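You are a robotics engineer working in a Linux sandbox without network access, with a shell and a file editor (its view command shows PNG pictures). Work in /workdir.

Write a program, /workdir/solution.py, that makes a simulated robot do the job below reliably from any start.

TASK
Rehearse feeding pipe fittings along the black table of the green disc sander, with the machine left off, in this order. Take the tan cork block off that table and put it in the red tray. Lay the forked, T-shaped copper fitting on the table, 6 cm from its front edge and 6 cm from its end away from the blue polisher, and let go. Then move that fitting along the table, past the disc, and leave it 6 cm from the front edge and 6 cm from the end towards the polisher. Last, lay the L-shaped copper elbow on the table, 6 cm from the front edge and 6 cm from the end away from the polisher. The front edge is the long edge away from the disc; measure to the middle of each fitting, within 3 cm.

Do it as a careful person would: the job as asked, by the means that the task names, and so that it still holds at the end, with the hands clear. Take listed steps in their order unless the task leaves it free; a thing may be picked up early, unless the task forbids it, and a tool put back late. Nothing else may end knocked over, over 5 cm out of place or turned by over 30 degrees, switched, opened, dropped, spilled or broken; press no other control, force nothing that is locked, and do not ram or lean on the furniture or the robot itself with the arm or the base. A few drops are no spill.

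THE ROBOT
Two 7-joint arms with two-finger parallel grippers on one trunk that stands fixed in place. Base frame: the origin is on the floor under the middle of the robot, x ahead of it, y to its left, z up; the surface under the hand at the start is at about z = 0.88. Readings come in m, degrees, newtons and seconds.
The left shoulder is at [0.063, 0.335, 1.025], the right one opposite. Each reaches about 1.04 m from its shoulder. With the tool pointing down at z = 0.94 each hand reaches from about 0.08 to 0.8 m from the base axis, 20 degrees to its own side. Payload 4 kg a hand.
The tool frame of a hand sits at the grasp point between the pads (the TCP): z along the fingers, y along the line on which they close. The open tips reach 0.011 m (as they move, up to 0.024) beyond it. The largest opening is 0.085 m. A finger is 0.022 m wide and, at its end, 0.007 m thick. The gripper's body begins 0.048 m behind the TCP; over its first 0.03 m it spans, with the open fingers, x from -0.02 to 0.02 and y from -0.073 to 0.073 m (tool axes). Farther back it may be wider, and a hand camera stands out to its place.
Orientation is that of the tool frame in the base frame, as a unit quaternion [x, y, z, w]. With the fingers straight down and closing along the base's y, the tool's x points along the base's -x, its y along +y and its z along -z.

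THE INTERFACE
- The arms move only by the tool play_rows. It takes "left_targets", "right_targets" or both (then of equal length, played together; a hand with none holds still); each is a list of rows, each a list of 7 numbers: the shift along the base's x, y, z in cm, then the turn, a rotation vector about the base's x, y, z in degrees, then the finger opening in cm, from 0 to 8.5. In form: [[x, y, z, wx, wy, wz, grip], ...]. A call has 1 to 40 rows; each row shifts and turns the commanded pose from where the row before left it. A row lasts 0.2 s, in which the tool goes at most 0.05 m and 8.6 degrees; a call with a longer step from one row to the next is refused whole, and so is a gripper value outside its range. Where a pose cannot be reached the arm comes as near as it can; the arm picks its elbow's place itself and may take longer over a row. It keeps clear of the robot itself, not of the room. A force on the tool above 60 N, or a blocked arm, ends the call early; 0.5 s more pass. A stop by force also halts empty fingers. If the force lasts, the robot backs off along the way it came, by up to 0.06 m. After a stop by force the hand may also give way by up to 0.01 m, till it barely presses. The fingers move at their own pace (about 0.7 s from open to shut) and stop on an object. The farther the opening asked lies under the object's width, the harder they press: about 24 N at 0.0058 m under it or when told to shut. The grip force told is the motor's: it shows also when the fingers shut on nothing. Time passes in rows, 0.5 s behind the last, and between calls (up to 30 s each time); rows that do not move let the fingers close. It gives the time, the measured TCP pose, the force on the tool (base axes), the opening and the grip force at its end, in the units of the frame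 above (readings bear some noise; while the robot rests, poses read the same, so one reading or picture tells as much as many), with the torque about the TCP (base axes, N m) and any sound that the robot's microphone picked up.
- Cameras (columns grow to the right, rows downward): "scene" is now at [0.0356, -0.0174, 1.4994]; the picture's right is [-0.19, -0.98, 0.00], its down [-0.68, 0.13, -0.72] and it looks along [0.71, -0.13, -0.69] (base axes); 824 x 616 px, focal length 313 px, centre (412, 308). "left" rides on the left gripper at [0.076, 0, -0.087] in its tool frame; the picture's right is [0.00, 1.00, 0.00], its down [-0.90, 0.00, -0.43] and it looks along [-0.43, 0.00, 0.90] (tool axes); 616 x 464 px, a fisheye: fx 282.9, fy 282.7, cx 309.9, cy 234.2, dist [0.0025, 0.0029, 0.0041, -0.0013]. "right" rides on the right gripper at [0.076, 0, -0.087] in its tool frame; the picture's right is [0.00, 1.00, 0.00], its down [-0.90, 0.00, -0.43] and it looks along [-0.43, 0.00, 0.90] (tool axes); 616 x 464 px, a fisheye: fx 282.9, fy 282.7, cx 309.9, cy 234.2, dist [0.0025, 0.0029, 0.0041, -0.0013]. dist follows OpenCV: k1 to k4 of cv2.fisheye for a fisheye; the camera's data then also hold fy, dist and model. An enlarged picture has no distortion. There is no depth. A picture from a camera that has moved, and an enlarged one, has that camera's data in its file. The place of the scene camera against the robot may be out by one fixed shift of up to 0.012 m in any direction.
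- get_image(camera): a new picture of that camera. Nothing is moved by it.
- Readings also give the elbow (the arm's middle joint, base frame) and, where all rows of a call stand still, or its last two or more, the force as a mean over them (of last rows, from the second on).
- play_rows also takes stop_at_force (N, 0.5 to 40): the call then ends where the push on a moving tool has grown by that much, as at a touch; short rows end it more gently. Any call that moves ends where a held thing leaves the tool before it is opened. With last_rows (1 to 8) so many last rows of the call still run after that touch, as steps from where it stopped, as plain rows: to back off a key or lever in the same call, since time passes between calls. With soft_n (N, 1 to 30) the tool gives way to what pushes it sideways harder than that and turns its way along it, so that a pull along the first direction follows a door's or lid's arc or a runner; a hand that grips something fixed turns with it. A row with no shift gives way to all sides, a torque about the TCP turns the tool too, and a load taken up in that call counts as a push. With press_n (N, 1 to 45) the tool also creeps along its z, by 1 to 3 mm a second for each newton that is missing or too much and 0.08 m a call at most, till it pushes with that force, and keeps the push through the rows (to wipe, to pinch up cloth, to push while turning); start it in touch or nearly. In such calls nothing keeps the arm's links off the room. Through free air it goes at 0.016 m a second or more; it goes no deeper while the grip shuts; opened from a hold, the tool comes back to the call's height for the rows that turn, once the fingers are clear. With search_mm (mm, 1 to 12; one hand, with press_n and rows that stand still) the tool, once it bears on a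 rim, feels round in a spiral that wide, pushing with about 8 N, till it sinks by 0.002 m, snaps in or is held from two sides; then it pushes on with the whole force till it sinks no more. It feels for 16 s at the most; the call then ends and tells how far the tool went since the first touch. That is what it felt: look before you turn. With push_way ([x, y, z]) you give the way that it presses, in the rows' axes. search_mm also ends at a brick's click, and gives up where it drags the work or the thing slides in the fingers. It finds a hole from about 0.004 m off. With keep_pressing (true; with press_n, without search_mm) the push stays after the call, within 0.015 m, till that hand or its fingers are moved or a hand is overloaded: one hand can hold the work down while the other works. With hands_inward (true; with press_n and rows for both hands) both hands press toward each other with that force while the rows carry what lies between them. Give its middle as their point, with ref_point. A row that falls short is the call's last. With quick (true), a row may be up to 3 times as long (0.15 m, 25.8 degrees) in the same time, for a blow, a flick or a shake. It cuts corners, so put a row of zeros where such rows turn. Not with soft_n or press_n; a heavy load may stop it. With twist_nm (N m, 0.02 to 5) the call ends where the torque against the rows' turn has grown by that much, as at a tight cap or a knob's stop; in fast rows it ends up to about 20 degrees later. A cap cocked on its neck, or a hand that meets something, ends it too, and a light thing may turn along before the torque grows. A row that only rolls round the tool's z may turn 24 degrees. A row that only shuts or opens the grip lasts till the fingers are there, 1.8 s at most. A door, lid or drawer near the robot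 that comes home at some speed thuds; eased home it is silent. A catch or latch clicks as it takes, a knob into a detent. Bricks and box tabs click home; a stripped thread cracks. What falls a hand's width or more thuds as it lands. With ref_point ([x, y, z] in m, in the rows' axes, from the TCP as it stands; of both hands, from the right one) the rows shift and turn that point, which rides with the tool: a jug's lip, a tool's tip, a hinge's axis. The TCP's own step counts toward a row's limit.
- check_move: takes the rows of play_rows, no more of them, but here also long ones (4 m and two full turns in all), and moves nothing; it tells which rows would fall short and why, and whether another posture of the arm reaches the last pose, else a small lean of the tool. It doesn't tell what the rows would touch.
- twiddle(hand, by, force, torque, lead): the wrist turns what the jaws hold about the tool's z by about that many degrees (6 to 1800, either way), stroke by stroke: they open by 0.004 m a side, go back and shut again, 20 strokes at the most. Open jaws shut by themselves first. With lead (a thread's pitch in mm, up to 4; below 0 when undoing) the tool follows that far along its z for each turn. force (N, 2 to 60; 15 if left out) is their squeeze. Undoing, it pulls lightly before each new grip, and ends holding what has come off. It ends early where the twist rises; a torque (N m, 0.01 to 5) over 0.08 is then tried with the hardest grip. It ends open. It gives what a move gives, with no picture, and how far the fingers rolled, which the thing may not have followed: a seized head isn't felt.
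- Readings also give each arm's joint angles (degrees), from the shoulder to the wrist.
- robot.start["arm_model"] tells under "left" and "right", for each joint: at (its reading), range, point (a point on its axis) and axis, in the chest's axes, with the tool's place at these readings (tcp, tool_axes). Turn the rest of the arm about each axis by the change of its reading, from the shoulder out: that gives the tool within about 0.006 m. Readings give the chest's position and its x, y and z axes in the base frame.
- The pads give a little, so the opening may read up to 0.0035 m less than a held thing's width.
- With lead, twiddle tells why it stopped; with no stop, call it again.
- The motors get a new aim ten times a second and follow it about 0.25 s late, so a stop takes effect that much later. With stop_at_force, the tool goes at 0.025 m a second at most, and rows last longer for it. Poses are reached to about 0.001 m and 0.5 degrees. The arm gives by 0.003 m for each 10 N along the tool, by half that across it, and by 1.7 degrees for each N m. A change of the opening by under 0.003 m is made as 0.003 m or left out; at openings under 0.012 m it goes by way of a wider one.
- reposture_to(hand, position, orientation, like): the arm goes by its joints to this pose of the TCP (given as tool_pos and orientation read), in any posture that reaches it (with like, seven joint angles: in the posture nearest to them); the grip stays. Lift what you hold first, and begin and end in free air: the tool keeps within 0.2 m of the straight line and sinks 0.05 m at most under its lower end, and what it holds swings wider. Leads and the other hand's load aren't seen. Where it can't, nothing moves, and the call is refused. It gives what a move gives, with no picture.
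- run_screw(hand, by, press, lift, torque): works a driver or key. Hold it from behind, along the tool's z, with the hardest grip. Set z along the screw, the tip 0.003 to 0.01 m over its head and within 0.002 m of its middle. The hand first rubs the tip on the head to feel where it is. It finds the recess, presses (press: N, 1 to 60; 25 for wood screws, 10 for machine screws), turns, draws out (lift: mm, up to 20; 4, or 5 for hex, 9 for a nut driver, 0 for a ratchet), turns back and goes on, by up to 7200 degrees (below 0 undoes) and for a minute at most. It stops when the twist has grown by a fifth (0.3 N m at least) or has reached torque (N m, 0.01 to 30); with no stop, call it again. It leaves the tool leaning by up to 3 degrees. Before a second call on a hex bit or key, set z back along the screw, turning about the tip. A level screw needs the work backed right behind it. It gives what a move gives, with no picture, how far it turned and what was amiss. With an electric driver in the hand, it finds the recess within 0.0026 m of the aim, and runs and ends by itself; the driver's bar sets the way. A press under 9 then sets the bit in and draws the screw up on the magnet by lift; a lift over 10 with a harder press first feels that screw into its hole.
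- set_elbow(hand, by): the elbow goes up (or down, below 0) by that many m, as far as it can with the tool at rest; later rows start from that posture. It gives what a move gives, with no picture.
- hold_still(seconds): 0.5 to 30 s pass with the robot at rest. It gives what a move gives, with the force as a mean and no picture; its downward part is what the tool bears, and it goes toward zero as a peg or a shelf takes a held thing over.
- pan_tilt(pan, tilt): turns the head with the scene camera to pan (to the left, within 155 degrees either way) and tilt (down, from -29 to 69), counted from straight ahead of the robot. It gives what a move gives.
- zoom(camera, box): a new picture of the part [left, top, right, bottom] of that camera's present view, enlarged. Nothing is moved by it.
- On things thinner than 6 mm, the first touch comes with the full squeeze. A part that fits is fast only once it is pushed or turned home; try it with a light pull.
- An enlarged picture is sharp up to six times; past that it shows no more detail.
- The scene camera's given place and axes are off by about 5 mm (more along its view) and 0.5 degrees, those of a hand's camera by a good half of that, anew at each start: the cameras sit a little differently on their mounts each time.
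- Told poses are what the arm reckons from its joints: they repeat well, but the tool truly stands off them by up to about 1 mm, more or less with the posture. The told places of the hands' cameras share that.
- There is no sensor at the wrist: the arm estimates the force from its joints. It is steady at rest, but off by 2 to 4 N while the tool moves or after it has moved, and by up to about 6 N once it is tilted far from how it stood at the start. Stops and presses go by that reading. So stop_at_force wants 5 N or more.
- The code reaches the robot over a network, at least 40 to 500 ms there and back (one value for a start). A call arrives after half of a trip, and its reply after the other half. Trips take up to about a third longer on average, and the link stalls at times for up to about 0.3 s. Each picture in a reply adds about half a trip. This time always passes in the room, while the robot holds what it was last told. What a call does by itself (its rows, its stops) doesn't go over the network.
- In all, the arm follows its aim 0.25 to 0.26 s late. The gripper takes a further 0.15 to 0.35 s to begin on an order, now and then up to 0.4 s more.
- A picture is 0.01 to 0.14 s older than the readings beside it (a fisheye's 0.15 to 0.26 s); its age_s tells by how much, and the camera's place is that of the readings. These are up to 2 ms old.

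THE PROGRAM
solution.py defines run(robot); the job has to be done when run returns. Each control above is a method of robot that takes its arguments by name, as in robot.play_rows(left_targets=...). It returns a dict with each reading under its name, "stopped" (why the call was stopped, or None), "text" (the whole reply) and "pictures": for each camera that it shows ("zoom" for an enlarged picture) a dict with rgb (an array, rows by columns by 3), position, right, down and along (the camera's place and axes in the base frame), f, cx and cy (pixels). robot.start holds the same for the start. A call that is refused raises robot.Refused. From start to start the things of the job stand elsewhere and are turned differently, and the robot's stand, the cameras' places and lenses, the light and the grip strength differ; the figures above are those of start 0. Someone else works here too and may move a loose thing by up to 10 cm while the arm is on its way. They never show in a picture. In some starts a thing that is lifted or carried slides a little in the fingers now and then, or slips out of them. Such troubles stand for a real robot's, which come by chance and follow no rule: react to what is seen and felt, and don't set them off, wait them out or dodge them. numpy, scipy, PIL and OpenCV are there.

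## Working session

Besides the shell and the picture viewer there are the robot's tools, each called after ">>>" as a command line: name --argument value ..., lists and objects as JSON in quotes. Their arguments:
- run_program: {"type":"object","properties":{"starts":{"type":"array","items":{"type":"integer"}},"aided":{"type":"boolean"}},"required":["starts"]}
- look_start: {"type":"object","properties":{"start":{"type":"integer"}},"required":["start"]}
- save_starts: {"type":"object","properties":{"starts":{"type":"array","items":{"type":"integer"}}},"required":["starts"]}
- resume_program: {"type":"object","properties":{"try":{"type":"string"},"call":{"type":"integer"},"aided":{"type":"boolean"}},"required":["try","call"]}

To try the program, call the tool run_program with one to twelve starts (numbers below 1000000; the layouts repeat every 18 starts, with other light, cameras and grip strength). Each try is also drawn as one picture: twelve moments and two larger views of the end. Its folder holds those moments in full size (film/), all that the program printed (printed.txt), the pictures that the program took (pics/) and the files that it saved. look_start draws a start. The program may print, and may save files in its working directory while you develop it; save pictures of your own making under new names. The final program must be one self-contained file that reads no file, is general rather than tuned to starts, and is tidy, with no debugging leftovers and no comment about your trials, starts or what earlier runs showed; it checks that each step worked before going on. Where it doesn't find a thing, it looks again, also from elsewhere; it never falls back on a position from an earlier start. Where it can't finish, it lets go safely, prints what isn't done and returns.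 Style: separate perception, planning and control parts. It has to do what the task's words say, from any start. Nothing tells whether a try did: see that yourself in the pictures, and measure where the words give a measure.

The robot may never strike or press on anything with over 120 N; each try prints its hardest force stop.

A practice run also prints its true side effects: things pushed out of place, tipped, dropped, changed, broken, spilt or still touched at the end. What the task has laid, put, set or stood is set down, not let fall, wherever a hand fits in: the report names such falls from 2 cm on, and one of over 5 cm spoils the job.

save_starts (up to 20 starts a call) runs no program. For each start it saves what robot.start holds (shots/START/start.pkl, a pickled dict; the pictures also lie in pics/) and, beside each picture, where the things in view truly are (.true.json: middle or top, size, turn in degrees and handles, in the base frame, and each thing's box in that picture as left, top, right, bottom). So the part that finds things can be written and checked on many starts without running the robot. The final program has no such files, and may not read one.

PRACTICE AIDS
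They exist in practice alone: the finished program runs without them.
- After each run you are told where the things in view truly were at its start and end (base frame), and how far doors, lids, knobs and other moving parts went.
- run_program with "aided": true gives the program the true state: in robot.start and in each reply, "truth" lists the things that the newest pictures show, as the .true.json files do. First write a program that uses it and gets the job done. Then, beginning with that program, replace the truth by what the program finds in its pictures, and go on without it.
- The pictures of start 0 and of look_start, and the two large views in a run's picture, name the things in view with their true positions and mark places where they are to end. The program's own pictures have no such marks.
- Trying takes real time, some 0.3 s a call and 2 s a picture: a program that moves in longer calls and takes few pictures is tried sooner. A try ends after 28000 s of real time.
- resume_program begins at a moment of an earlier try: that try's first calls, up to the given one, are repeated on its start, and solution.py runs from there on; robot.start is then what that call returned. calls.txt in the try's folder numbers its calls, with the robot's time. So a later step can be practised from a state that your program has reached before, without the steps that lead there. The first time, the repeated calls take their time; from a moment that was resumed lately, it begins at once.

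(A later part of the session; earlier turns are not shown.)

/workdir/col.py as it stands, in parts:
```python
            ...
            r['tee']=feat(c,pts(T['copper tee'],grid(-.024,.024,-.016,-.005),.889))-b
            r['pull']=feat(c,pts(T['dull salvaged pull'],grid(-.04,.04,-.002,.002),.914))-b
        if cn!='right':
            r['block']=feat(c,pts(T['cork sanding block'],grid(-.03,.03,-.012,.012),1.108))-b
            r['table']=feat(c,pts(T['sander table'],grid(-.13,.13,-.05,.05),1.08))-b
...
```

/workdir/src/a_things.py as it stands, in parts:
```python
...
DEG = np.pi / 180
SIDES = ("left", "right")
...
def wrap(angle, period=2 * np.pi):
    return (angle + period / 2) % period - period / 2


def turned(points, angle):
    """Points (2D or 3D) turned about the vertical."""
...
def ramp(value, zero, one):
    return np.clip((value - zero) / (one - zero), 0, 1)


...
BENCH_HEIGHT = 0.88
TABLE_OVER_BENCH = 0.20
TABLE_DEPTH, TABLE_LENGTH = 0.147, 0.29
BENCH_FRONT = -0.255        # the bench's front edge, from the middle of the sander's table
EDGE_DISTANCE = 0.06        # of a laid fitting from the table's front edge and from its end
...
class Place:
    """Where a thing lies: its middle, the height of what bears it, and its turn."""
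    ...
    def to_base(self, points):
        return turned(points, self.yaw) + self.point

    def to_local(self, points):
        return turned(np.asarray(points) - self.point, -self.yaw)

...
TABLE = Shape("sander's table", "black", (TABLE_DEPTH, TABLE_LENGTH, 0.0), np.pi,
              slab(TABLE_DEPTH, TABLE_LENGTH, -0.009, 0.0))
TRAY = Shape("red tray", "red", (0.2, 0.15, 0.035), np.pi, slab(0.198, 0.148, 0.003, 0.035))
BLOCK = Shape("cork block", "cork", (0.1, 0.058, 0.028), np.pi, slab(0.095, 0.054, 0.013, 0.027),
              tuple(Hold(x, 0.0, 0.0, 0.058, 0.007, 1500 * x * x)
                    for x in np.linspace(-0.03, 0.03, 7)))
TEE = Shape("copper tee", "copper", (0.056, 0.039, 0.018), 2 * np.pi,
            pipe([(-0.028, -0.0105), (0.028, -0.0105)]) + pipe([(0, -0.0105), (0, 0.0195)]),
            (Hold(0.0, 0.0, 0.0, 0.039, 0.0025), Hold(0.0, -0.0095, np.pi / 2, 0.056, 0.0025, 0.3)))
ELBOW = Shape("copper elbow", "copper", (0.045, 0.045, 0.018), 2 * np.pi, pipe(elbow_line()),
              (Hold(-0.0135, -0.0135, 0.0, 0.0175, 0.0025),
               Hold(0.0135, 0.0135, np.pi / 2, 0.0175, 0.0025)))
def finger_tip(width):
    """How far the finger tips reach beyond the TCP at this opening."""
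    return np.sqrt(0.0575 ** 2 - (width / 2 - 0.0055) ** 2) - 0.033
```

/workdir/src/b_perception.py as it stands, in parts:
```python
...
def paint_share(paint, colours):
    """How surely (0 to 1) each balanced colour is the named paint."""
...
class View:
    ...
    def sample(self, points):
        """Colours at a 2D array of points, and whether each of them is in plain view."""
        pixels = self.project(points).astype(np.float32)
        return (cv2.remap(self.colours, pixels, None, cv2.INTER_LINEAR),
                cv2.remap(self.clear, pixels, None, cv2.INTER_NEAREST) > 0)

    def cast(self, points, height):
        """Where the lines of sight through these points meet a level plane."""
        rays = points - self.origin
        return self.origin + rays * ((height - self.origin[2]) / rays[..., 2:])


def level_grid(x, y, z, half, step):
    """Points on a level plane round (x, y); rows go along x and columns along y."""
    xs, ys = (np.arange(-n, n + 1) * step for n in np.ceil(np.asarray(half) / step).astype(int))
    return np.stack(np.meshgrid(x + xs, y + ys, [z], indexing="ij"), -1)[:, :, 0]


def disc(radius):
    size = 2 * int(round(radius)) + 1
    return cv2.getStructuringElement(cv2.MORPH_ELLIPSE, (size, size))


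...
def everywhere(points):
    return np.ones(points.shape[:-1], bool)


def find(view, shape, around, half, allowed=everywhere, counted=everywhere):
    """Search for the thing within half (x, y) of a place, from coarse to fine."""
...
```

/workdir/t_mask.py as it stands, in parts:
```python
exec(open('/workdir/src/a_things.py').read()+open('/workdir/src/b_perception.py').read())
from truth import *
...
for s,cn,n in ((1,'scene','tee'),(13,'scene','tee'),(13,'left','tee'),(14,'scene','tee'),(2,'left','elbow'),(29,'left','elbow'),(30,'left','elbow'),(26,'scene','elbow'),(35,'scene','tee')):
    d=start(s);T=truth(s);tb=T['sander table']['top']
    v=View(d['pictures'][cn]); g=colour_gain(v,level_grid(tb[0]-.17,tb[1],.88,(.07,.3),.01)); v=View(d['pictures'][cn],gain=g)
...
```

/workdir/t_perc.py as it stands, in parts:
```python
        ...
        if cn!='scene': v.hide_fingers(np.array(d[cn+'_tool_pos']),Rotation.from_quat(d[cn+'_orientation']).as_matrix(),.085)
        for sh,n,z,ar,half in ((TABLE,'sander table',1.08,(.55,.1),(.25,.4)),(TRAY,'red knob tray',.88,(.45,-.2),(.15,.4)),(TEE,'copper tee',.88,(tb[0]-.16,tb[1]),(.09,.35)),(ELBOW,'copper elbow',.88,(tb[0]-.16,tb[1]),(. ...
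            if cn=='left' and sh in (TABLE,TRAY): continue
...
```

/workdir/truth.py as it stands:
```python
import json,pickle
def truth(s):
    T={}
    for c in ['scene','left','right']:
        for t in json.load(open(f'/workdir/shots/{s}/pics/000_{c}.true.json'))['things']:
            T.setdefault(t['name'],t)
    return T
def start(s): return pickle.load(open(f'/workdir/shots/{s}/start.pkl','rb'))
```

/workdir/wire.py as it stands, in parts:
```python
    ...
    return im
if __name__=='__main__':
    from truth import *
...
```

```bash
cd /workdir/src && cat > c_survey.py <<'E'
@dataclass
class Layout:
    """What is known of the room. The table's frame has x towards the disc."""
    table: Place
    polisher_y: float       # along the table, from its middle
    things: dict
    clutter: np.ndarray     # points (n x 2) of the bench that other low things cover

    @property
    def bench_height(self):
        return self.table.z - TABLE_OVER_BENCH

    def spot(self, towards_polisher):
        """The place on the table that is 6 cm from its front edge and from one of its ends."""
        end = np.sign(self.polisher_y) * (1 if towards_polisher else -1)
        local = [EDGE_DISTANCE - TABLE_DEPTH / 2, end * (TABLE_LENGTH / 2 - EDGE_DISTANCE), 0]
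        return Place(*self.table.to_base(local), self.table.yaw)

    def over_table(self, points, margin=0.0):
        local = np.abs(self.table.to_local(points))
        return (local[..., 0] < TABLE_DEPTH / 2 + margin) & (local[..., 1] < TABLE_LENGTH / 2 + margin)

    def over_tray(self, points, margin=0.0):
        if TRAY not in self.things:
            return ~everywhere(points)
        local = np.abs(self.things[TRAY].to_local(points))
        return (local[..., 0] < TRAY.size[0] / 2 + margin) & (local[..., 1] < TRAY.size[1] / 2 + margin)

    def over_free_bench(self, points):
        """Whether points lie over the bench, in front of the machines or between them."""
        x, y, _ = np.moveaxis(self.table.to_local(points), -1, 0)
        in_front = (x < -0.02) & (y * np.sign(self.polisher_y) > -0.35) | (x < -0.11)
        between = (x < 0.25) & (np.abs(y) > 0.14) & (np.abs(y) < 0.35)
        return (x > BENCH_FRONT) & (np.abs(y) < 0.8) & (in_front | between)

    def on_table(self, shape):
        return shape in self.things and abs(self.things[shape].z - self.table.z) < 0.02


SURE = 0.55       # the least score of a sighting


def painted_points(view, paint, grid):
    colours, clear = view.sample(grid)
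    mask = ((paint_share(paint, colours) > 0.5) & clear).astype(np.uint8)
    return grid[cv2.morphologyEx(mask, cv2.MORPH_OPEN, disc(1)) > 0]


def find_table(view, around, half):
    """The black table, with the x of its frame pointing away from the robot."""
    place, score = find(view, TABLE, around, half)
    return replace(place, yaw=wrap(place.yaw, np.pi)), score


def find_machines(view):
    """The table at the green sander and the offset of the blue polisher along it, or None."""
    height = BENCH_HEIGHT + TABLE_OVER_BENCH
    green = painted_points(view, "green", level_grid(0.65, 0.0, height, (0.3, 0.6), 0.005))
    if len(green) < 100:
        return None
    table, score = find_table(view, Place(*np.median(green, axis=0), 0.0), (0.2, 0.1))
    blue = painted_points(view, "blue", level_grid(table.x + 0.05, table.y, height - 0.06, (0.12, 0.8), 0.005))
    if score < 0.4 or len(blue) < 100:
        return None
    return table, float(np.median(table.to_local(blue)[:, 1]))


def measure_table(view, rough):
    """The table from near by. Its known size tells whether it is at the expected height."""
    fits = [find_table(view, replace(rough, z=rough.z + rise), (0.04, 0.04))
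            for rise in np.linspace(-0.03, 0.03, 5)]
    return max(fits, key=lambda fit: fit[1] - 2 * abs(fit[0].z - rough.z))


def find_thing(view, layout, shape, around, half):
    """The best sighting of a loose thing on the surface at around's height, with its score."""
    if abs(around.z - layout.table.z) < 0.02:
        def allowed(points):
            return layout.over_table(points, 0.005)

        def counted(points):
            return layout.over_table(view.cast(points, layout.table.z), -0.002)
    else:
        allowed = layout.over_free_bench

        def counted(points):
            return everywhere(points) if shape.paint != "copper" else ~layout.over_tray(points, 0.008)

    place, score = find(view, shape, around, half, allowed, counted)
    rival = {TEE: ELBOW, ELBOW: TEE}.get(shape)
    if rival and find(view, rival, place, (0.02, 0.02), allowed, counted)[1] > score:
        def elsewhere(points):
            return allowed(points) & (np.linalg.norm((points - place.point)[..., :2], axis=-1) > 0.03)
        return find(view, shape, around, half, elsewhere, counted)
    return place, score


def find_clutter(view, layout):
    """Points of the bench that things other than those of the job stand on."""
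    grid = level_grid(layout.table.x - 0.1, layout.table.y, layout.bench_height + 0.02, (0.2, 0.7), 0.003)
    points = painted_points(view, "not bench", grid)
    keep = layout.over_free_bench(points - [0.015, 0, 0]) & layout.over_free_bench(points)
    keep &= ~layout.over_table(view.cast(points, layout.table.z), 0.01) & ~layout.over_tray(points, 0.025)
    for shape, place in layout.things.items():
        if shape is not TRAY and not layout.on_table(shape):
            local = np.abs(place.to_local(points))[:, :2]
            keep &= np.any(local > np.array(shape.size[:2]) / 2 + 0.01, axis=1)
    return points[keep, :2]


E
cat > d_planning.py <<'E'
# ======================================================================================
# Planning
#
# A pose is [x, y, z, spin, lean_x, lean_y]: the TCP, the heading of the side of the hand
# that bears its camera, and the angle by which the fingers point away from straight down,
# as a level vector. The spin isn't wrapped, so that paths respect the last joint's ends.
# ======================================================================================

SHUT = 0.0
WIDE_OPEN = 0.085
PITCHES = np.array([-30, -15, 0, 10, 20, 30, 40, 50, 60]) * DEG
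HOVER, NEAR, RAISED = 0.09, 0.04, 0.022       # distances of the hand from where it works
CLUTTER_HEIGHT = 0.04


def tool_axes(poses):
    """The tool's axes (as columns) at one or many poses."""
    flat = np.reshape(poses, (-1, 6))
    lean = Rotation.from_rotvec(np.c_[flat[:, 5], -flat[:, 4], np.zeros(len(flat))])
    spin = Rotation.from_rotvec(np.outer(flat[:, 3], [0, 0, 1]))
    return ((lean * spin).as_matrix() * [1, -1, -1]).reshape(*np.shape(poses)[:-1], 3, 3)


def shifted(poses, shift):
    out = np.array(poses, float)
    out[..., :3] += shift
    return out


def backed(poses, distance):
    return shifted(poses, -distance * tool_axes(poses)[..., 2])


def span(start, end):
    """The shift and the turn from one pose to another."""
    change = end - start
    return np.linalg.norm(change[:3]), abs(change[3]) + np.linalg.norm(change[4:])


def effort(start, end):
    shift, turn = span(start, end)
    return np.hypot(shift, 0.15 * turn)


def unit(vectors):
    return vectors / (np.linalg.norm(vectors, axis=-1, keepdims=True) + 1e-12)


class Arm:
    """An arm's reach, reckoned with its elbow up."""

    def __init__(self, side, model, chest):
        joints = np.array(model["point"])
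        self.side = side
        self.shoulder = joints[1] + chest
        self.upper = np.linalg.norm(joints[3] - joints[1])
        self.fore = np.linalg.norm(joints[5] - joints[3])
        self.hand = np.linalg.norm(np.array(model["tcp"]) - joints[5])

    def posture(self, poses):
        """The wrist, the forearm's direction, the bends of elbow and wrist and the hand's roll."""
        axes = tool_axes(poses)
        wrist = poses[..., :3] - self.hand * axes[..., 2]
        way = wrist - self.shoulder
        length = np.linalg.norm(way, axis=-1)
        elbow_bend = np.arccos(np.clip((length ** 2 - self.upper ** 2 - self.fore ** 2)
                                       / (2 * self.upper * self.fore), -1, 1))
        azimuth = np.arctan2(way[..., 1], way[..., 0])
        slope = np.arcsin(way[..., 2] / length) - np.arctan2(self.upper * np.sin(elbow_bend),
                                                             self.fore + self.upper * np.cos(elbow_bend))
        forearm = np.stack([np.cos(slope) * np.cos(azimuth), np.cos(slope) * np.sin(azimuth), np.sin(slope)], -1)
        wrist_bend = np.arccos(np.clip(np.sum(forearm * axes[..., 2], -1), -1, 1))
        hinge = unit(np.cross(forearm, axes[..., 2]))
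        roll = np.arctan2(np.sum(axes[..., 0] * hinge, -1), -np.sum(axes[..., 1] * hinge, -1))
        plain_roll = poses[..., 3] - azimuth
        return wrist, forearm, elbow_bend, wrist_bend, plain_roll + wrap(roll - plain_roll)

    def unwound(self, poses):
        """The same poses, with the spins at which the last joint is within its range."""
        out = np.array(poses, float)
        roll = self.posture(out)[4]
        out[..., 3] += wrap(roll) - roll
        return out

    def strain(self, poses):
        """0 where the joints are at ease, 1 where one is as near its end as it may come."""
        _, _, elbow_bend, wrist_bend, roll = self.posture(poses)
        eased = [(elbow_bend, 45, 20), (elbow_bend, 120, 138), (wrist_bend, 98, 114), (wrist_bend, 35, 18),
                 (np.abs(roll), 125, 162)]
        return np.max([np.maximum((angle / DEG - ease) / (end - ease), 0) for angle, ease, end in eased], axis=0)

    def rest_pose(self):
        azimuth = np.sign(self.shoulder[1]) * 45 * DEG
        return np.array([*(self.shoulder + turned([0.27, 0, 0.17], azimuth)), azimuth, 0, 0])


def finger_balls(opening):
    """Balls (x, y, z, radius in the tool's frame) that stand for the two finger tips."""
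    tip, inner = finger_tip(opening), opening / 2
    return np.array([(x, side * (inner + radius), tip - back, radius)
                     for x in (-0.007, 0.007) for side in (1, -1)
                     for back, radius in ((0.004, 0.004), (0.02, 0.005))])


def hand_balls(opening):
    """Balls that stand for the rest of the hand, its cameras and the wrist."""
    tip, inner = finger_tip(opening), opening / 2
    knuckles = [(x, side * y, z, 0.009) for x in (-0.011, 0.011) for side in (1, -1)
                for y, z in ((inner + 0.022, tip - 0.046), (0.054 + 0.06 * opening, -0.066 - 0.25 * opening))]
    column = [(0, 0, -0.075, 0.032), (0, 0, -0.11, 0.04), (0, 0, -0.15, 0.046), (0, 0, -0.19, 0.047),
              (0, 0, -0.23, 0.052), (0, 0, -0.3, 0.08)]
    cameras = [(0.081, 0, -0.1, 0.024), (-0.036, 0, -0.098, 0.022), (-0.036, 0, -0.125, 0.022),
               *((0.058, y, -0.143, 0.021) for y in (-0.03, 0, 0.03))]
    return np.array(knuckles + column + cameras)


def thing_balls(shape):
    """Balls that stand for a thing, in its own frame."""
    radius = shape.size[2] / 2
    xs, ys = (np.linspace(radius - side / 2, side / 2 - radius, count) for side, count in zip(shape.size, (3, 2)))
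    return np.array([(x, y, radius, radius) for x in xs for y in ys])


class Obstacles:
    """The room as boxes, to keep one arm clear of; the thing being handled is left out."""

    def __init__(self, layout, arm, idle_arm, handled=None):
        table, low = layout.table, -TABLE_OVER_BENCH
        polisher, far = layout.polisher_y, -np.sign(layout.polisher_y)
        origin, idle = Place(0, 0, 0, 0), Place(*idle_arm.rest_pose()[:4])
        self.arm = arm
        self.surfaces = [(table, (BENCH_FRONT, 0.6), (-2, 2), (low - 0.2, low)),
                         (table, (-TABLE_DEPTH / 2, TABLE_DEPTH / 2), (-TABLE_LENGTH / 2, TABLE_LENGTH / 2), (-0.01, 0))]
        self.machines = [(table, (-0.016, 0.36), (-0.13, 0.13), (low, -0.01)),            # base and buttons
                         (table, (0.077, 0.1), (-0.118, 0.118), (-0.1, 0.138)),           # disc
                         (table, (0.095, 0.36), (-0.136, 0.136), (-0.1, 0.157)),          # guard and motor
                         (table, (-0.02, 0.2), (polisher - 0.11, polisher + 0.11), (low, 0.07)),
                         (table, (-0.11, 0.4), (far * 0.36, far * 0.8), (low, low + 0.06)),  # next machine
                         (table, (-0.12, 0.4), (far * 0.43, far * 0.8), (low, 0.4)),
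                         (origin, (-0.1, 0.08), (-0.08, 0.08), (0.5, 1.6)),               # the robot's head
                         (idle, (-0.07, 0.11), (-0.08, 0.08), (-0.02, 0.4))]
        self.loose = []
        for shape, place in layout.things.items():
            x, y, height = shape.size[0] / 2, shape.size[1] / 2, (0, shape.size[2])
            if shape is TRAY:
                self.loose += [(place, (-x, x), (s * (y - 0.004), s * y), height) for s in (1, -1)]
                self.loose += [(place, (s * (x - 0.004), s * x), (-y, y), height) for s in (1, -1)]
            elif shape is not handled:
                self.loose.append((place, (-x, x), (-y, y), height))
        self.clutter = cKDTree(layout.clutter) if len(layout.clutter) else None
        self.clutter_top = layout.bench_height + CLUTTER_HEIGHT

    @staticmethod
    def _box_gaps(boxes, centres):
        gaps = np.full(centres.shape[:-1], np.inf)
        for frame, *spans in boxes:
            spans = np.array(spans)
            beyond = np.abs(frame.to_local(centres) - spans.mean(1)) - np.abs(spans[:, 1] - spans[:, 0]) / 2
            gap = np.linalg.norm(np.maximum(beyond, 0), axis=-1) + np.minimum(beyond.max(-1), 0)
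            gaps = np.minimum(gaps, gap)
        return gaps

    def clearances(self, poses, opening, load=None, landing=False):
        """The least gaps to fixed things and to loose things at each pose.

        When landing, the finger tips and the load may touch the bench and the table.
        """
        low = finger_balls(opening) if load is None else np.vstack([finger_balls(opening), load])
        balls = np.vstack([low, hand_balls(opening)])
        centres = np.einsum("...ij,nj->...ni", tool_axes(poses), balls[:, :3]) + poses[..., None, :3]
        wrist, forearm = self.arm.posture(poses)[:2]
        centres = np.concatenate([centres, (wrist - 0.13 * forearm)[..., None, :]], axis=-2)
        radii = np.append(balls[:, 3], 0.055)
        to_surfaces = self._box_gaps(self.surfaces, centres)
        if landing:
            to_surfaces[..., :len(low)] = np.inf
        to_fixed = np.minimum(to_surfaces, self._box_gaps(self.machines, centres))
        to_loose = self._box_gaps(self.loose, centres)
        if self.clutter is not None:
            above = centres[..., 2] - self.clutter_top
            close = above < 0.08
            aside = self.clutter.query(centres[close][:, :2])[0]
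            to_loose[close] = np.minimum(to_loose[close], np.hypot(aside, np.maximum(above[close], 0)))
        return (to_fixed - radii).min(-1), (to_loose - radii).min(-1)


def crowding(gaps, comfortable):
    return np.maximum(1 - gaps / comfortable, 0) ** 2


@dataclass(frozen=True)
class Grasp:
    """A hold taken with one hand, pitched about the line on which the jaws close."""
    side: str
    shape: Shape
    hold: Hold
    heading: float
    pitch: float
    opening: float

    @property
    def cost(self):
        return self.hold.cost + (self.pitch / (50 * DEG)) ** 2 + (0.4 if self.pitch < 0 else 0)

    def pose(self, place):
        """The hand's pose when the thing lies at that place."""
        sine, cosine, tip = np.sin(self.pitch), np.cos(self.pitch), finger_tip(self.hold.width)
        half_finger = 0.011
        offset = [(half_finger - tip) * sine, 0, self.hold.tip_gap + half_finger * abs(sine) + tip * cosine]
        tcp = place.to_base(turned(offset, self.heading) + [self.hold.x, self.hold.y, 0])
        spin = place.yaw + self.heading
        return np.array([*tcp, spin, *turned([self.pitch, 0], spin)])

    def load(self):
        """The held thing as balls in the tool's frame."""
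        pose, balls = self.pose(Place(0, 0, 0, 0)), thing_balls(self.shape)
        return np.c_[(balls[:, :3] - pose[:3]) @ tool_axes(pose), balls[:, 3]]


def grasps_of(shape, side):
    return [Grasp(side, shape, hold, hold.heading + flip, pitch, min(hold.width + 0.022, WIDE_OPEN))
            for hold in shape.holds for flip in (0, np.pi) for pitch in PITCHES]


def station_costs(obstacles, grasp, poses, load=None):
    """How awkward it is to work at each of these poses; infinite where it can't be done."""
    stages = np.stack([poses, shifted(poses, [0, 0, RAISED]), backed(poses, NEAR), backed(poses, HOVER)], 1)
    strain = obstacles.arm.strain(stages).max(1)
    to_fixed, to_loose = (gaps.min(1) for gaps in obstacles.clearances(stages, grasp.opening, load, landing=True))
    costs = 2 * strain ** 2 + 6 * crowding(to_fixed, 0.03) + 6 * crowding(to_loose, 0.022)
    return np.where((strain < 1) & (to_fixed > 0.004), costs, np.inf)


def plan_transfer(obstacles, hand_poses, shape, source, goals, shunned=()):
    """The best grasp for taking a thing from its source to one of the goals, and that goal."""
    starts = []
    for side, room in obstacles.items():
        for grasp in grasps_of(shape, side):
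            pose = room.arm.unwound(grasp.pose(source))
            cost = grasp.cost + station_costs(room, grasp, pose[None])[0] + 2.0 * shunned.count(grasp)
            starts.append((cost + 0.8 * effort(hand_poses[side], backed(pose, HOVER)), grasp, pose))
    best_cost, best = np.inf, None
    for cost, grasp, pose in sorted(starts, key=lambda start: start[0]):
        if cost >= best_cost:
            break
        room = obstacles[grasp.side]
        ends = room.arm.unwound([grasp.pose(goal) for goal in goals])
        costs = cost + station_costs(room, grasp, ends, grasp.load()) + 0.25 * np.abs(ends[:, 3] - pose[3])
        if costs.min() < best_cost:
            best_cost, best = costs.min(), (grasp, goals[costs.argmin()])
    return best


def plan_routes(obstacles, layout, start, end, opening, load=None):
    """Clear paths (lists of poses) from start to end, the better ones first."""
    ends_gaps = obstacles.clearances(np.array([start, end]), opening, load)
    least_fixed, least_loose = (min(0.012, gaps.min() - 0.003) for gaps in ends_gaps)
    most_strain = max(1.0, obstacles.arm.strain(np.array([start, end])).max() + 0.05)

    def leg_cost(first, last):
        poses = np.linspace(first, last, 2 + int(effort(first, last) / 0.012))
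        strain = obstacles.arm.strain(poses)
        to_fixed, to_loose = obstacles.clearances(poses, opening, load)
        if strain.max() > most_strain or to_fixed.min() < least_fixed or to_loose.min() < least_loose:
            return np.inf
        rate = 1 + strain ** 2 + 12 * crowding(to_fixed, 0.045) + 12 * crowding(to_loose, 0.03)
        if load is not None:
            rate += 2 * ramp(layout.table.to_local(poses[:, :3])[:, 0], BENCH_FRONT + 0.12, BENCH_FRONT)
        return effort(first, last) * rate.mean()

    def ways_out(pose):
        heights = {pose[2], pose[2] + 0.045, *(max(pose[2], layout.table.z + rise) for rise in (0.06, 0.11))}
        vias = [shifted(pose, turned([-back, 0, height - pose[2]], layout.table.yaw))
                for height in sorted(heights) for back in (-0.05, 0, 0.05, 0.11, 0.17)]
        return [(cost, via) for via in vias if (cost := leg_cost(pose, via)) < np.inf]

    pairs = [(out + into, first, last) for out, first in ways_out(start) for into, last in ways_out(end)]
    routes = []
    for cost, first, last in sorted(pairs, key=lambda pair: pair[0] + effort(pair[1], pair[2])):
        if len(routes) >= 4 and cost + effort(first, last) > routes[0][0]:
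            break
        cost += leg_cost(first, last)
        if cost < np.inf:
            routes.append((cost, [first, last, end]))
            routes.sort(key=lambda route: route[0])
    return [route for _, route in routes[:4]]


E
cat > /workdir/t_plan.py <<'E'
import sys,time,pickle
exec(''.join(open('/workdir/src/'+f).read() for f in ('a_things.py','b_perception.py','c_survey.py','d_planning.py')))
from truth import *
np.set_printoptions(precision=3,suppress=True,linewidth=200)
def tplace(t,z): c=t.get('centre',t.get('top')); return Place(c[0],c[1],z,t['yaw']*DEG)
d=start(0); arms={s:Arm(s,d['arm_model'][s],np.array(d['chest position'])) for s in SIDES}
def true_layout(s):
    T=truth(s);tb=T['sander table']['top']
    pull=tplace(T['dull salvaged pull'],.88).to_base(level_grid(0,0,0,(.062,.013),.003).reshape(-1,3))[:,:2]
    off=level_grid(tb[0]-.182,tb[1]+.343,0,(.032,.075),.004).reshape(-1,3)[:,:2]
    return Layout(Place(tb[0]+.0035,tb[1],1.08,0),-.47,{BLOCK:tplace(T['cork sanding block'],1.08),TRAY:tplace(T['red knob tray'],.88),TEE:tplace(T['copper tee'],.88),ELBOW:tplace(T['copper elbow'],.88)},np.vstack([pull,off]))
def obs(L,h): return {s:Obstacles(L,arms[s],arms[SIDES[s=='left']],h) for s in SIDES}
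def ring(p,z=None): return [replace(p,yaw=p.yaw+a,z=z or p.z) for a in np.arange(0,360,15)*DEG]
if __name__=='__main__':
  for q,j in (([0.6614,-0.1204,1.1998,0,30*DEG,0],[30.0,26.3,10.0,51.7,6.7,74.6,-22.3]),([0.4206,-0.0508,1.12,90*DEG,35*DEG,0],[48.6,4.0,-8.4,99.0,34.0,60.7,20.6]),([.2496,-.5,1.2,0,0,0],[49.4,-25.0,53.1,86.0,20.7,108.3,7.9])):
    print(np.array(arms['right'].posture(np.array(q))[2:])/DEG,j)
  for s in range(18):
    L=true_layout(s); poses={k:a.rest_pose() for k,a in arms.items()}
    for sh,goal in ((BLOCK,'tray'),(TEE,'in'),(TEE,'out'),(ELBOW,'in')):
        t0=time.time(); O=obs(L,sh); src=L.things[sh]
        goals={'tray':lambda:ring(L.things[TRAY],.883),'in':lambda:ring(L.spot(False)),'out':lambda:[replace(L.spot(True),yaw=src.yaw)]}[goal]()
        b=plan_transfer(O,poses,sh,src,goals)
        if b is None: print(s,sh.name,'NONE'); continue
        g,G=b; o=O[g.side]; p=o.arm.unwound(g.pose(src)); e=o.arm.unwound(g.pose(G)); t1=time.time()
        r1=plan_routes(o,L,poses[g.side],backed(p,HOVER),g.opening); r2=plan_routes(o,L,shifted(p,[0,0,RAISED]),shifted(e,[0,0,RAISED]),g.hold.width,g.load())
        print(s,sh.name[-5:],g.side[0],'hold %.2f %.3f pitch %3.0f spin %4.0f>%4.0f'%(g.hold.x,g.hold.width,g.pitch/DEG,p[3]/DEG,e[3]/DEG),'gap',np.array(o.clearances(p,g.opening,None,True)),np.array(o.clearances(e,g.opening,g.load(),True)),'strain',o.arm.strain(np.array([p,e])).round(1),len(r1),len(r2),'t %.1f %.1f'%(t1-t0,time.time()-t1))
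        L.things[sh]=G; poses={k:a.rest_pose() for k,a in arms.items()}; poses[g.side]=backed(e,HOVER)
E
cd /workdir; python3 t_plan.py
```

```text
[ 51.876  74.888 -26.121] [30.0, 26.3, 10.0, 51.7, 6.7, 74.6, -22.3]
[98.964 61.004 19.962] [48.6, 4.0, -8.4, 99.0, 34.0, 60.7, 20.6]
[ 85.375 102.461  41.493] [49.4, -25.0, 53.1, 86.0, 20.7, 108.3, 7.9]
0 block l hold 0.00 0.058 pitch  30 spin  -48> -64 gap [0.024 0.25 ] [0.037 0.012] strain [0. 0.] 4 4 t 0.6 1.0
0 r tee l hold 0.00 0.039 pitch  10 spin  -34> -30 gap [0.043 0.026] [0.01  0.247] strain [0. 0.] 4 4 t 0.2 1.4
0 r tee l hold 0.00 0.039 pitch  20 spin  -30> -30 gap [0.017 0.247] [0.01  0.248] strain [0. 0.] 4 4 t 0.1 0.7
0 elbow l hold 0.01 0.018 pitch  10 spin  -67> -45 gap [0.04  0.114] [0.01  0.086] strain [0. 0.] 4 4 t 0.4 1.2
1 block l hold 0.03 0.058 pitch  20 spin  -66> -63 gap [0.014 0.218] [0.05  0.017] strain [0. 0.] 4 4 t 0.4 1.0
1 r tee l hold 0.00 0.039 pitch  20 spin   51>  45 gap [0.04  0.031] [0.01  0.231] strain [0. 0.] 4 4 t 0.3 1.2
1 r tee l hold 0.00 0.056 pitch  20 spin  -45> -45 gap [0.019 0.241] [0.01  0.247] strain [0. 0.] 4 4 t 0.1 0.9
1 elbow l hold 0.01 0.018 pitch  20 spin -102> -75 gap [0.038 0.074] [0.01  0.108] strain [0. 0.] 4 4 t 0.4 1.3
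2 block r hold 0.00 0.058 pitch  30 spin   61>  75 gap [0.024 0.219] [0.046 0.012] strain [0. 0.] 4 4 t 0.5 1.0
2 r tee l hold 0.00 0.039 pitch  10 spin  -12> -30 gap [0.043 0.023] [0.01 0.2 ] strain [0. 0.] 4 4 t 0.4 1.1
2 r tee l hold 0.00 0.039 pitch  20 spin  -30> -30 gap [0.017 0.212] [0.01  0.184] strain [0. 0.] 4 4 t 0.1 0.7
2 elbow l hold 0.01 0.018 pitch  20 spin   10>  15 gap [0.031 0.031] [0.01  0.098] strain [0.6 0. ] 4 4 t 0.2 1.1
3 block r hold -0.01 0.058 pitch  20 spin    8>  90 gap [0.024 0.209] [0.05  0.017] strain [0. 0.] 4 4 t 0.6 1.0
3 r tee r hold 0.00 0.039 pitch -30 spin  158> 195 gap [0.037 0.008] [0.01  0.211] strain [0.  0.5] 4 4 t 0.2 1.0
3 r tee r hold 0.00 0.039 pitch  30 spin   15>  15 gap [0.017 0.211] [0.01  0.222] strain [0. 0.] 4 4 t 0.1 0.9
3 elbow r hold -0.01 0.018 pitch  30 spin   47>  45 gap [0.029 0.018] [0.01  0.104] strain [0. 0.] 4 4 t 0.2 1.2
4 block r hold -0.02 0.058 pitch  20 spin   41>  68 gap [0.019 0.214] [0.05  0.017] strain [0.  0.1] 4 4 t 0.5 1.0
4 r tee l hold 0.00 0.056 pitch -15 spin -162>-150 gap [0.044 0.04 ] [0.01  0.248] strain [0. 0.] 4 4 t 0.3 0.9
4 r tee l hold 0.00 0.039 pitch  10 spin  -60> -60 gap [0.017 0.249] [0.01  0.305] strain [0. 0.] 4 4 t 0.2 0.8
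4 elbow l hold -0.01 0.018 pitch -30 spin  -90>-135 gap [0.035 0.079] [0.01  0.094] strain [0.2 0. ] 4 4 t 0.3 0.8
5 block l hold 0.00 0.058 pitch  20 spin    3> -94 gap [0.029 0.204] [0.05  0.017] strain [0. 0.] 4 4 t 0.5 1.0
5 r tee r hold 0.00 0.056 pitch -30 spin  162> 195 gap [0.039 0.012] [0.01 0.23] strain [0.  0.5] 4 4 t 0.2 0.7
5 r tee l hold 0.00 0.056 pitch  30 spin   15>  15 gap [0.019 0.23 ] [0.01  0.255] strain [0. 0.] 4 4 t 0.1 1.0
5 elbow l hold -0.01 0.018 pitch  10 spin   -9> -15 gap [0.04  0.045] [0.01 0.09] strain [0.2 0. ] 4 4 t 0.4 1.3
6 block l hold 0.00 0.058 pitch  20 spin  -42> -43 gap [0.024 0.225] [0.05  0.017] strain [0. 0.] 4 4 t 0.4 1.0
6 r tee l hold 0.00 0.039 pitch  10 spin  -36> -30 gap [0.043 0.009] [0.01 0.2 ] strain [0. 0.] 4 4 t 0.2 0.9
6 r tee l hold 0.00 0.039 pitch  20 spin  -30> -30 gap [0.017 0.212] [0.01  0.279] strain [0. 0.] 4 4 t 0.1 0.7
6 elbow l hold -0.01 0.018 pitch -30 spin -131>-135 gap [0.035 0.058] [0.01  0.093] strain [0.4 0. ] 4 4 t 0.2 0.9
7 block r hold -0.01 0.058 pitch  20 spin   38>  84 gap [0.023 0.207] [0.045 0.021] strain [0. 0.] 4 4 t 0.6 1.0
7 r tee r hold 0.00 0.039 pitch  50 spin   81>  75 gap [0.026 0.026] [0.01  0.198] strain [0.5 0. ] 4 4 t 0.2 1.2
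7 r tee l hold 0.00 0.056 pitch  20 spin  -15> -15 gap [0.02  0.206] [0.01  0.245] strain [0. 0.] 4 4 t 0.1 0.9
7 elbow l hold -0.01 0.018 pitch  20 spin  -60> -60 gap [0.036 0.104] [0.01  0.111] strain [0.4 0. ] 4 4 t 0.2 1.1
8 block r hold 0.00 0.058 pitch  30 spin   33>  53 gap [0.024 0.243] [0.046 0.012] strain [0. 0.] 4 4 t 0.6 1.4
8 r tee l hold 0.00 0.056 pitch  10 spin  -40> -45 gap [0.037 0.018] [0.01  0.215] strain [0.1 0. ] 4 4 t 0.3 0.7
8 r tee l hold 0.00 0.056 pitch  20 spin  -45> -45 gap [0.019 0.218] [0.01  0.231] strain [0. 0.] 4 4 t 0.1 0.7
8 elbow l hold 0.01 0.018 pitch  20 spin  -89> -75 gap [0.038 0.125] [0.01  0.108] strain [0. 0.] 4 4 t 0.4 1.1
9 block l hold 0.00 0.058 pitch  20 spin  -78> -69 gap [0.024 0.199] [0.044 0.017] strain [0.  0.2] 4 4 t 0.5 0.9
9 r tee l hold 0.00 0.039 pitch -15 spin -180>-150 gap [0.042 0.021] [0.01  0.196] strain [0.1 0.1] 4 4 t 0.2 0.9
9 r tee l hold 0.00 0.056 pitch  20 spin  -60> -60 gap [0.019 0.2  ] [0.01  0.271] strain [0. 0.] 4 4 t 0.1 0.8
9 elbow l hold 0.01 0.018 pitch  30 spin  -58> -60 gap [0.034 0.073] [0.01  0.103] strain [0.2 0. ] 4 4 t 0.3 1.1
10 block l hold 0.00 0.058 pitch  30 spin   18> -91 gap [0.023 0.213] [0.046 0.013] strain [0. 0.] 4 4 t 0.7 1.1
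10 r tee l hold 0.00 0.056 pitch -15 spin -197>-150 gap [0.035 0.004] [0.01  0.232] strain [0.6 0.1] 4 4 t 0.1 1.1
10 r tee l hold 0.00 0.039 pitch  20 spin  -60> -60 gap [0.017 0.237] [0.01  0.301] strain [0. 0.] 4 4 t 0.1 0.7
10 elbow l hold -0.01 0.018 pitch -15 spin  -56>-135 gap [0.04  0.082] [0.01  0.107] strain [0. 0.] 4 4 t 0.3 1.2
11 block l hold 0.01 0.058 pitch  20 spin  -22> -15 gap [0.024 0.209] [0.05  0.017] strain [0. 0.] 4 4 t 0.5 1.0
11 r tee l hold 0.00 0.039 pitch -15 spin   20>  90 gap [0.042 0.028] [0.01  0.203] strain [0.2 0. ] 4 4 t 0.3 1.4
11 r tee l hold 0.00 0.056 pitch  20 spin    0>   0 gap [0.019 0.216] [0.01  0.221] strain [0. 0.] 4 4 t 0.3 0.8
11 elbow l hold -0.01 0.018 pitch  30 spin   35>  30 gap [0.035 0.023] [0.01  0.069] strain [0. 0.] 4 4 t 0.3 0.9
12 block l hold 0.03 0.058 pitch  20 spin  -57> -49 gap [0.005 0.214] [0.05 0.02] strain [0. 0.] 4 4 t 0.4 1.1
12 r tee l hold 0.00 0.039 pitch  20 spin -108> -75 gap [0.04  0.022] [0.01  0.194] strain [0. 0.] 4 4 t 0.4 1.7
12 r tee l hold 0.00 0.039 pitch  30 spin  -75> -75 gap [0.017 0.196] [0.01  0.183] strain [0. 0.] 4 4 t 0.1 0.7
12 elbow l hold -0.01 0.018 pitch -30 spin   88> 105 gap [0.034 0.028] [0.01  0.114] strain [0. 0.] 4 4 t 0.2 1.0
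13 block l hold 0.00 0.058 pitch  20 spin   22> -22 gap [0.024 0.196] [0.031 0.016] strain [0. 0.] 4 4 t 0.5 1.0
13 r tee l hold 0.00 0.039 pitch -15 spin -148>-150 gap [0.042 0.016] [0.01  0.224] strain [0. 0.] 4 4 t 0.2 0.8
13 r tee l hold 0.00 0.056 pitch  20 spin  -60> -60 gap [0.019 0.224] [0.01  0.166] strain [0. 0.] 4 4 t 0.2 1.0
13 elbow l hold -0.01 0.018 pitch  10 spin -118> -60 gap [0.04  0.041] [0.01 0.11] strain [0. 0.] 4 4 t 0.2 1.3
14 block r hold 0.02 0.058 pitch  20 spin   -1> -78 gap [0.024 0.212] [0.05  0.017] strain [0.  0.1] 4 4 t 0.8 1.2
14 r tee l hold 0.00 0.039 pitch -15 spin -154>-150 gap [0.042 0.039] [0.01  0.255] strain [0. 0.] 4 4 t 0.2 1.1
14 r tee l hold 0.00 0.056 pitch  20 spin  -60> -60 gap [0.019 0.268] [0.01  0.277] strain [0. 0.] 4 4 t 0.1 0.7
14 elbow r hold -0.01 0.018 pitch  20 spin   21>  30 gap [0.038 0.053] [0.01  0.072] strain [0. 0.] 4 4 t 0.4 1.0
15 block l hold 0.00 0.058 pitch  30 spin  -49> -63 gap [0.024 0.24 ] [0.046 0.012] strain [0. 0.] 4 4 t 0.7 1.0
15 r tee l hold 0.00 0.039 pitch  10 spin  -60> -60 gap [0.043 0.058] [0.01  0.203] strain [0. 0.] 4 4 t 0.3 0.9
15 r tee l hold 0.00 0.039 pitch  20 spin  -60> -60 gap [0.017 0.214] [0.01  0.291] strain [0. 0.] 4 4 t 0.1 0.8
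15 elbow l hold 0.01 0.018 pitch -15 spin -136>-150 gap [0.04  0.054] [0.01  0.092] strain [0.2 0. ] 4 4 t 0.2 1.2
16 block r hold 0.01 0.058 pitch  20 spin    9>  49 gap [0.024 0.238] [0.05  0.015] strain [0.  0.2] 4 4 t 0.8 1.2
16 r tee l hold 0.00 0.039 pitch  10 spin    9>  30 gap [0.043 0.029] [0.01  0.313] strain [0. 0.] 4 4 t 0.4 1.0
16 r tee l hold 0.00 0.056 pitch  20 spin  -60> -60 gap [0.019 0.314] [0.01  0.215] strain [0. 0.] 4 4 t 0.1 0.8
16 elbow l hold 0.01 0.018 pitch -15 spin -121>-150 gap [0.04  0.013] [0.01  0.084] strain [0. 0.] 4 4 t 0.2 1.0
17 block l hold 0.00 0.058 pitch  10 spin   -7> -43 gap [0.024 0.2  ] [0.037 0.021] strain [0. 0.] 4 4 t 0.6 1.2
17 r tee l hold 0.00 0.039 pitch -15 spin -170>-150 gap [0.031 0.041] [0.01  0.217] strain [0. 0.] 4 4 t 0.2 1.1
17 r tee l hold 0.00 0.056 pitch  20 spin  -60> -60 gap [0.019 0.224] [0.01  0.188] strain [0. 0.] 4 4 t 0.2 0.9
17 elbow l hold 0.01 0.018 pitch  10 spin   53>  15 gap [0.04  0.026] [0.01  0.106] strain [0. 0.] 4 4 t 0.3 1.6
```

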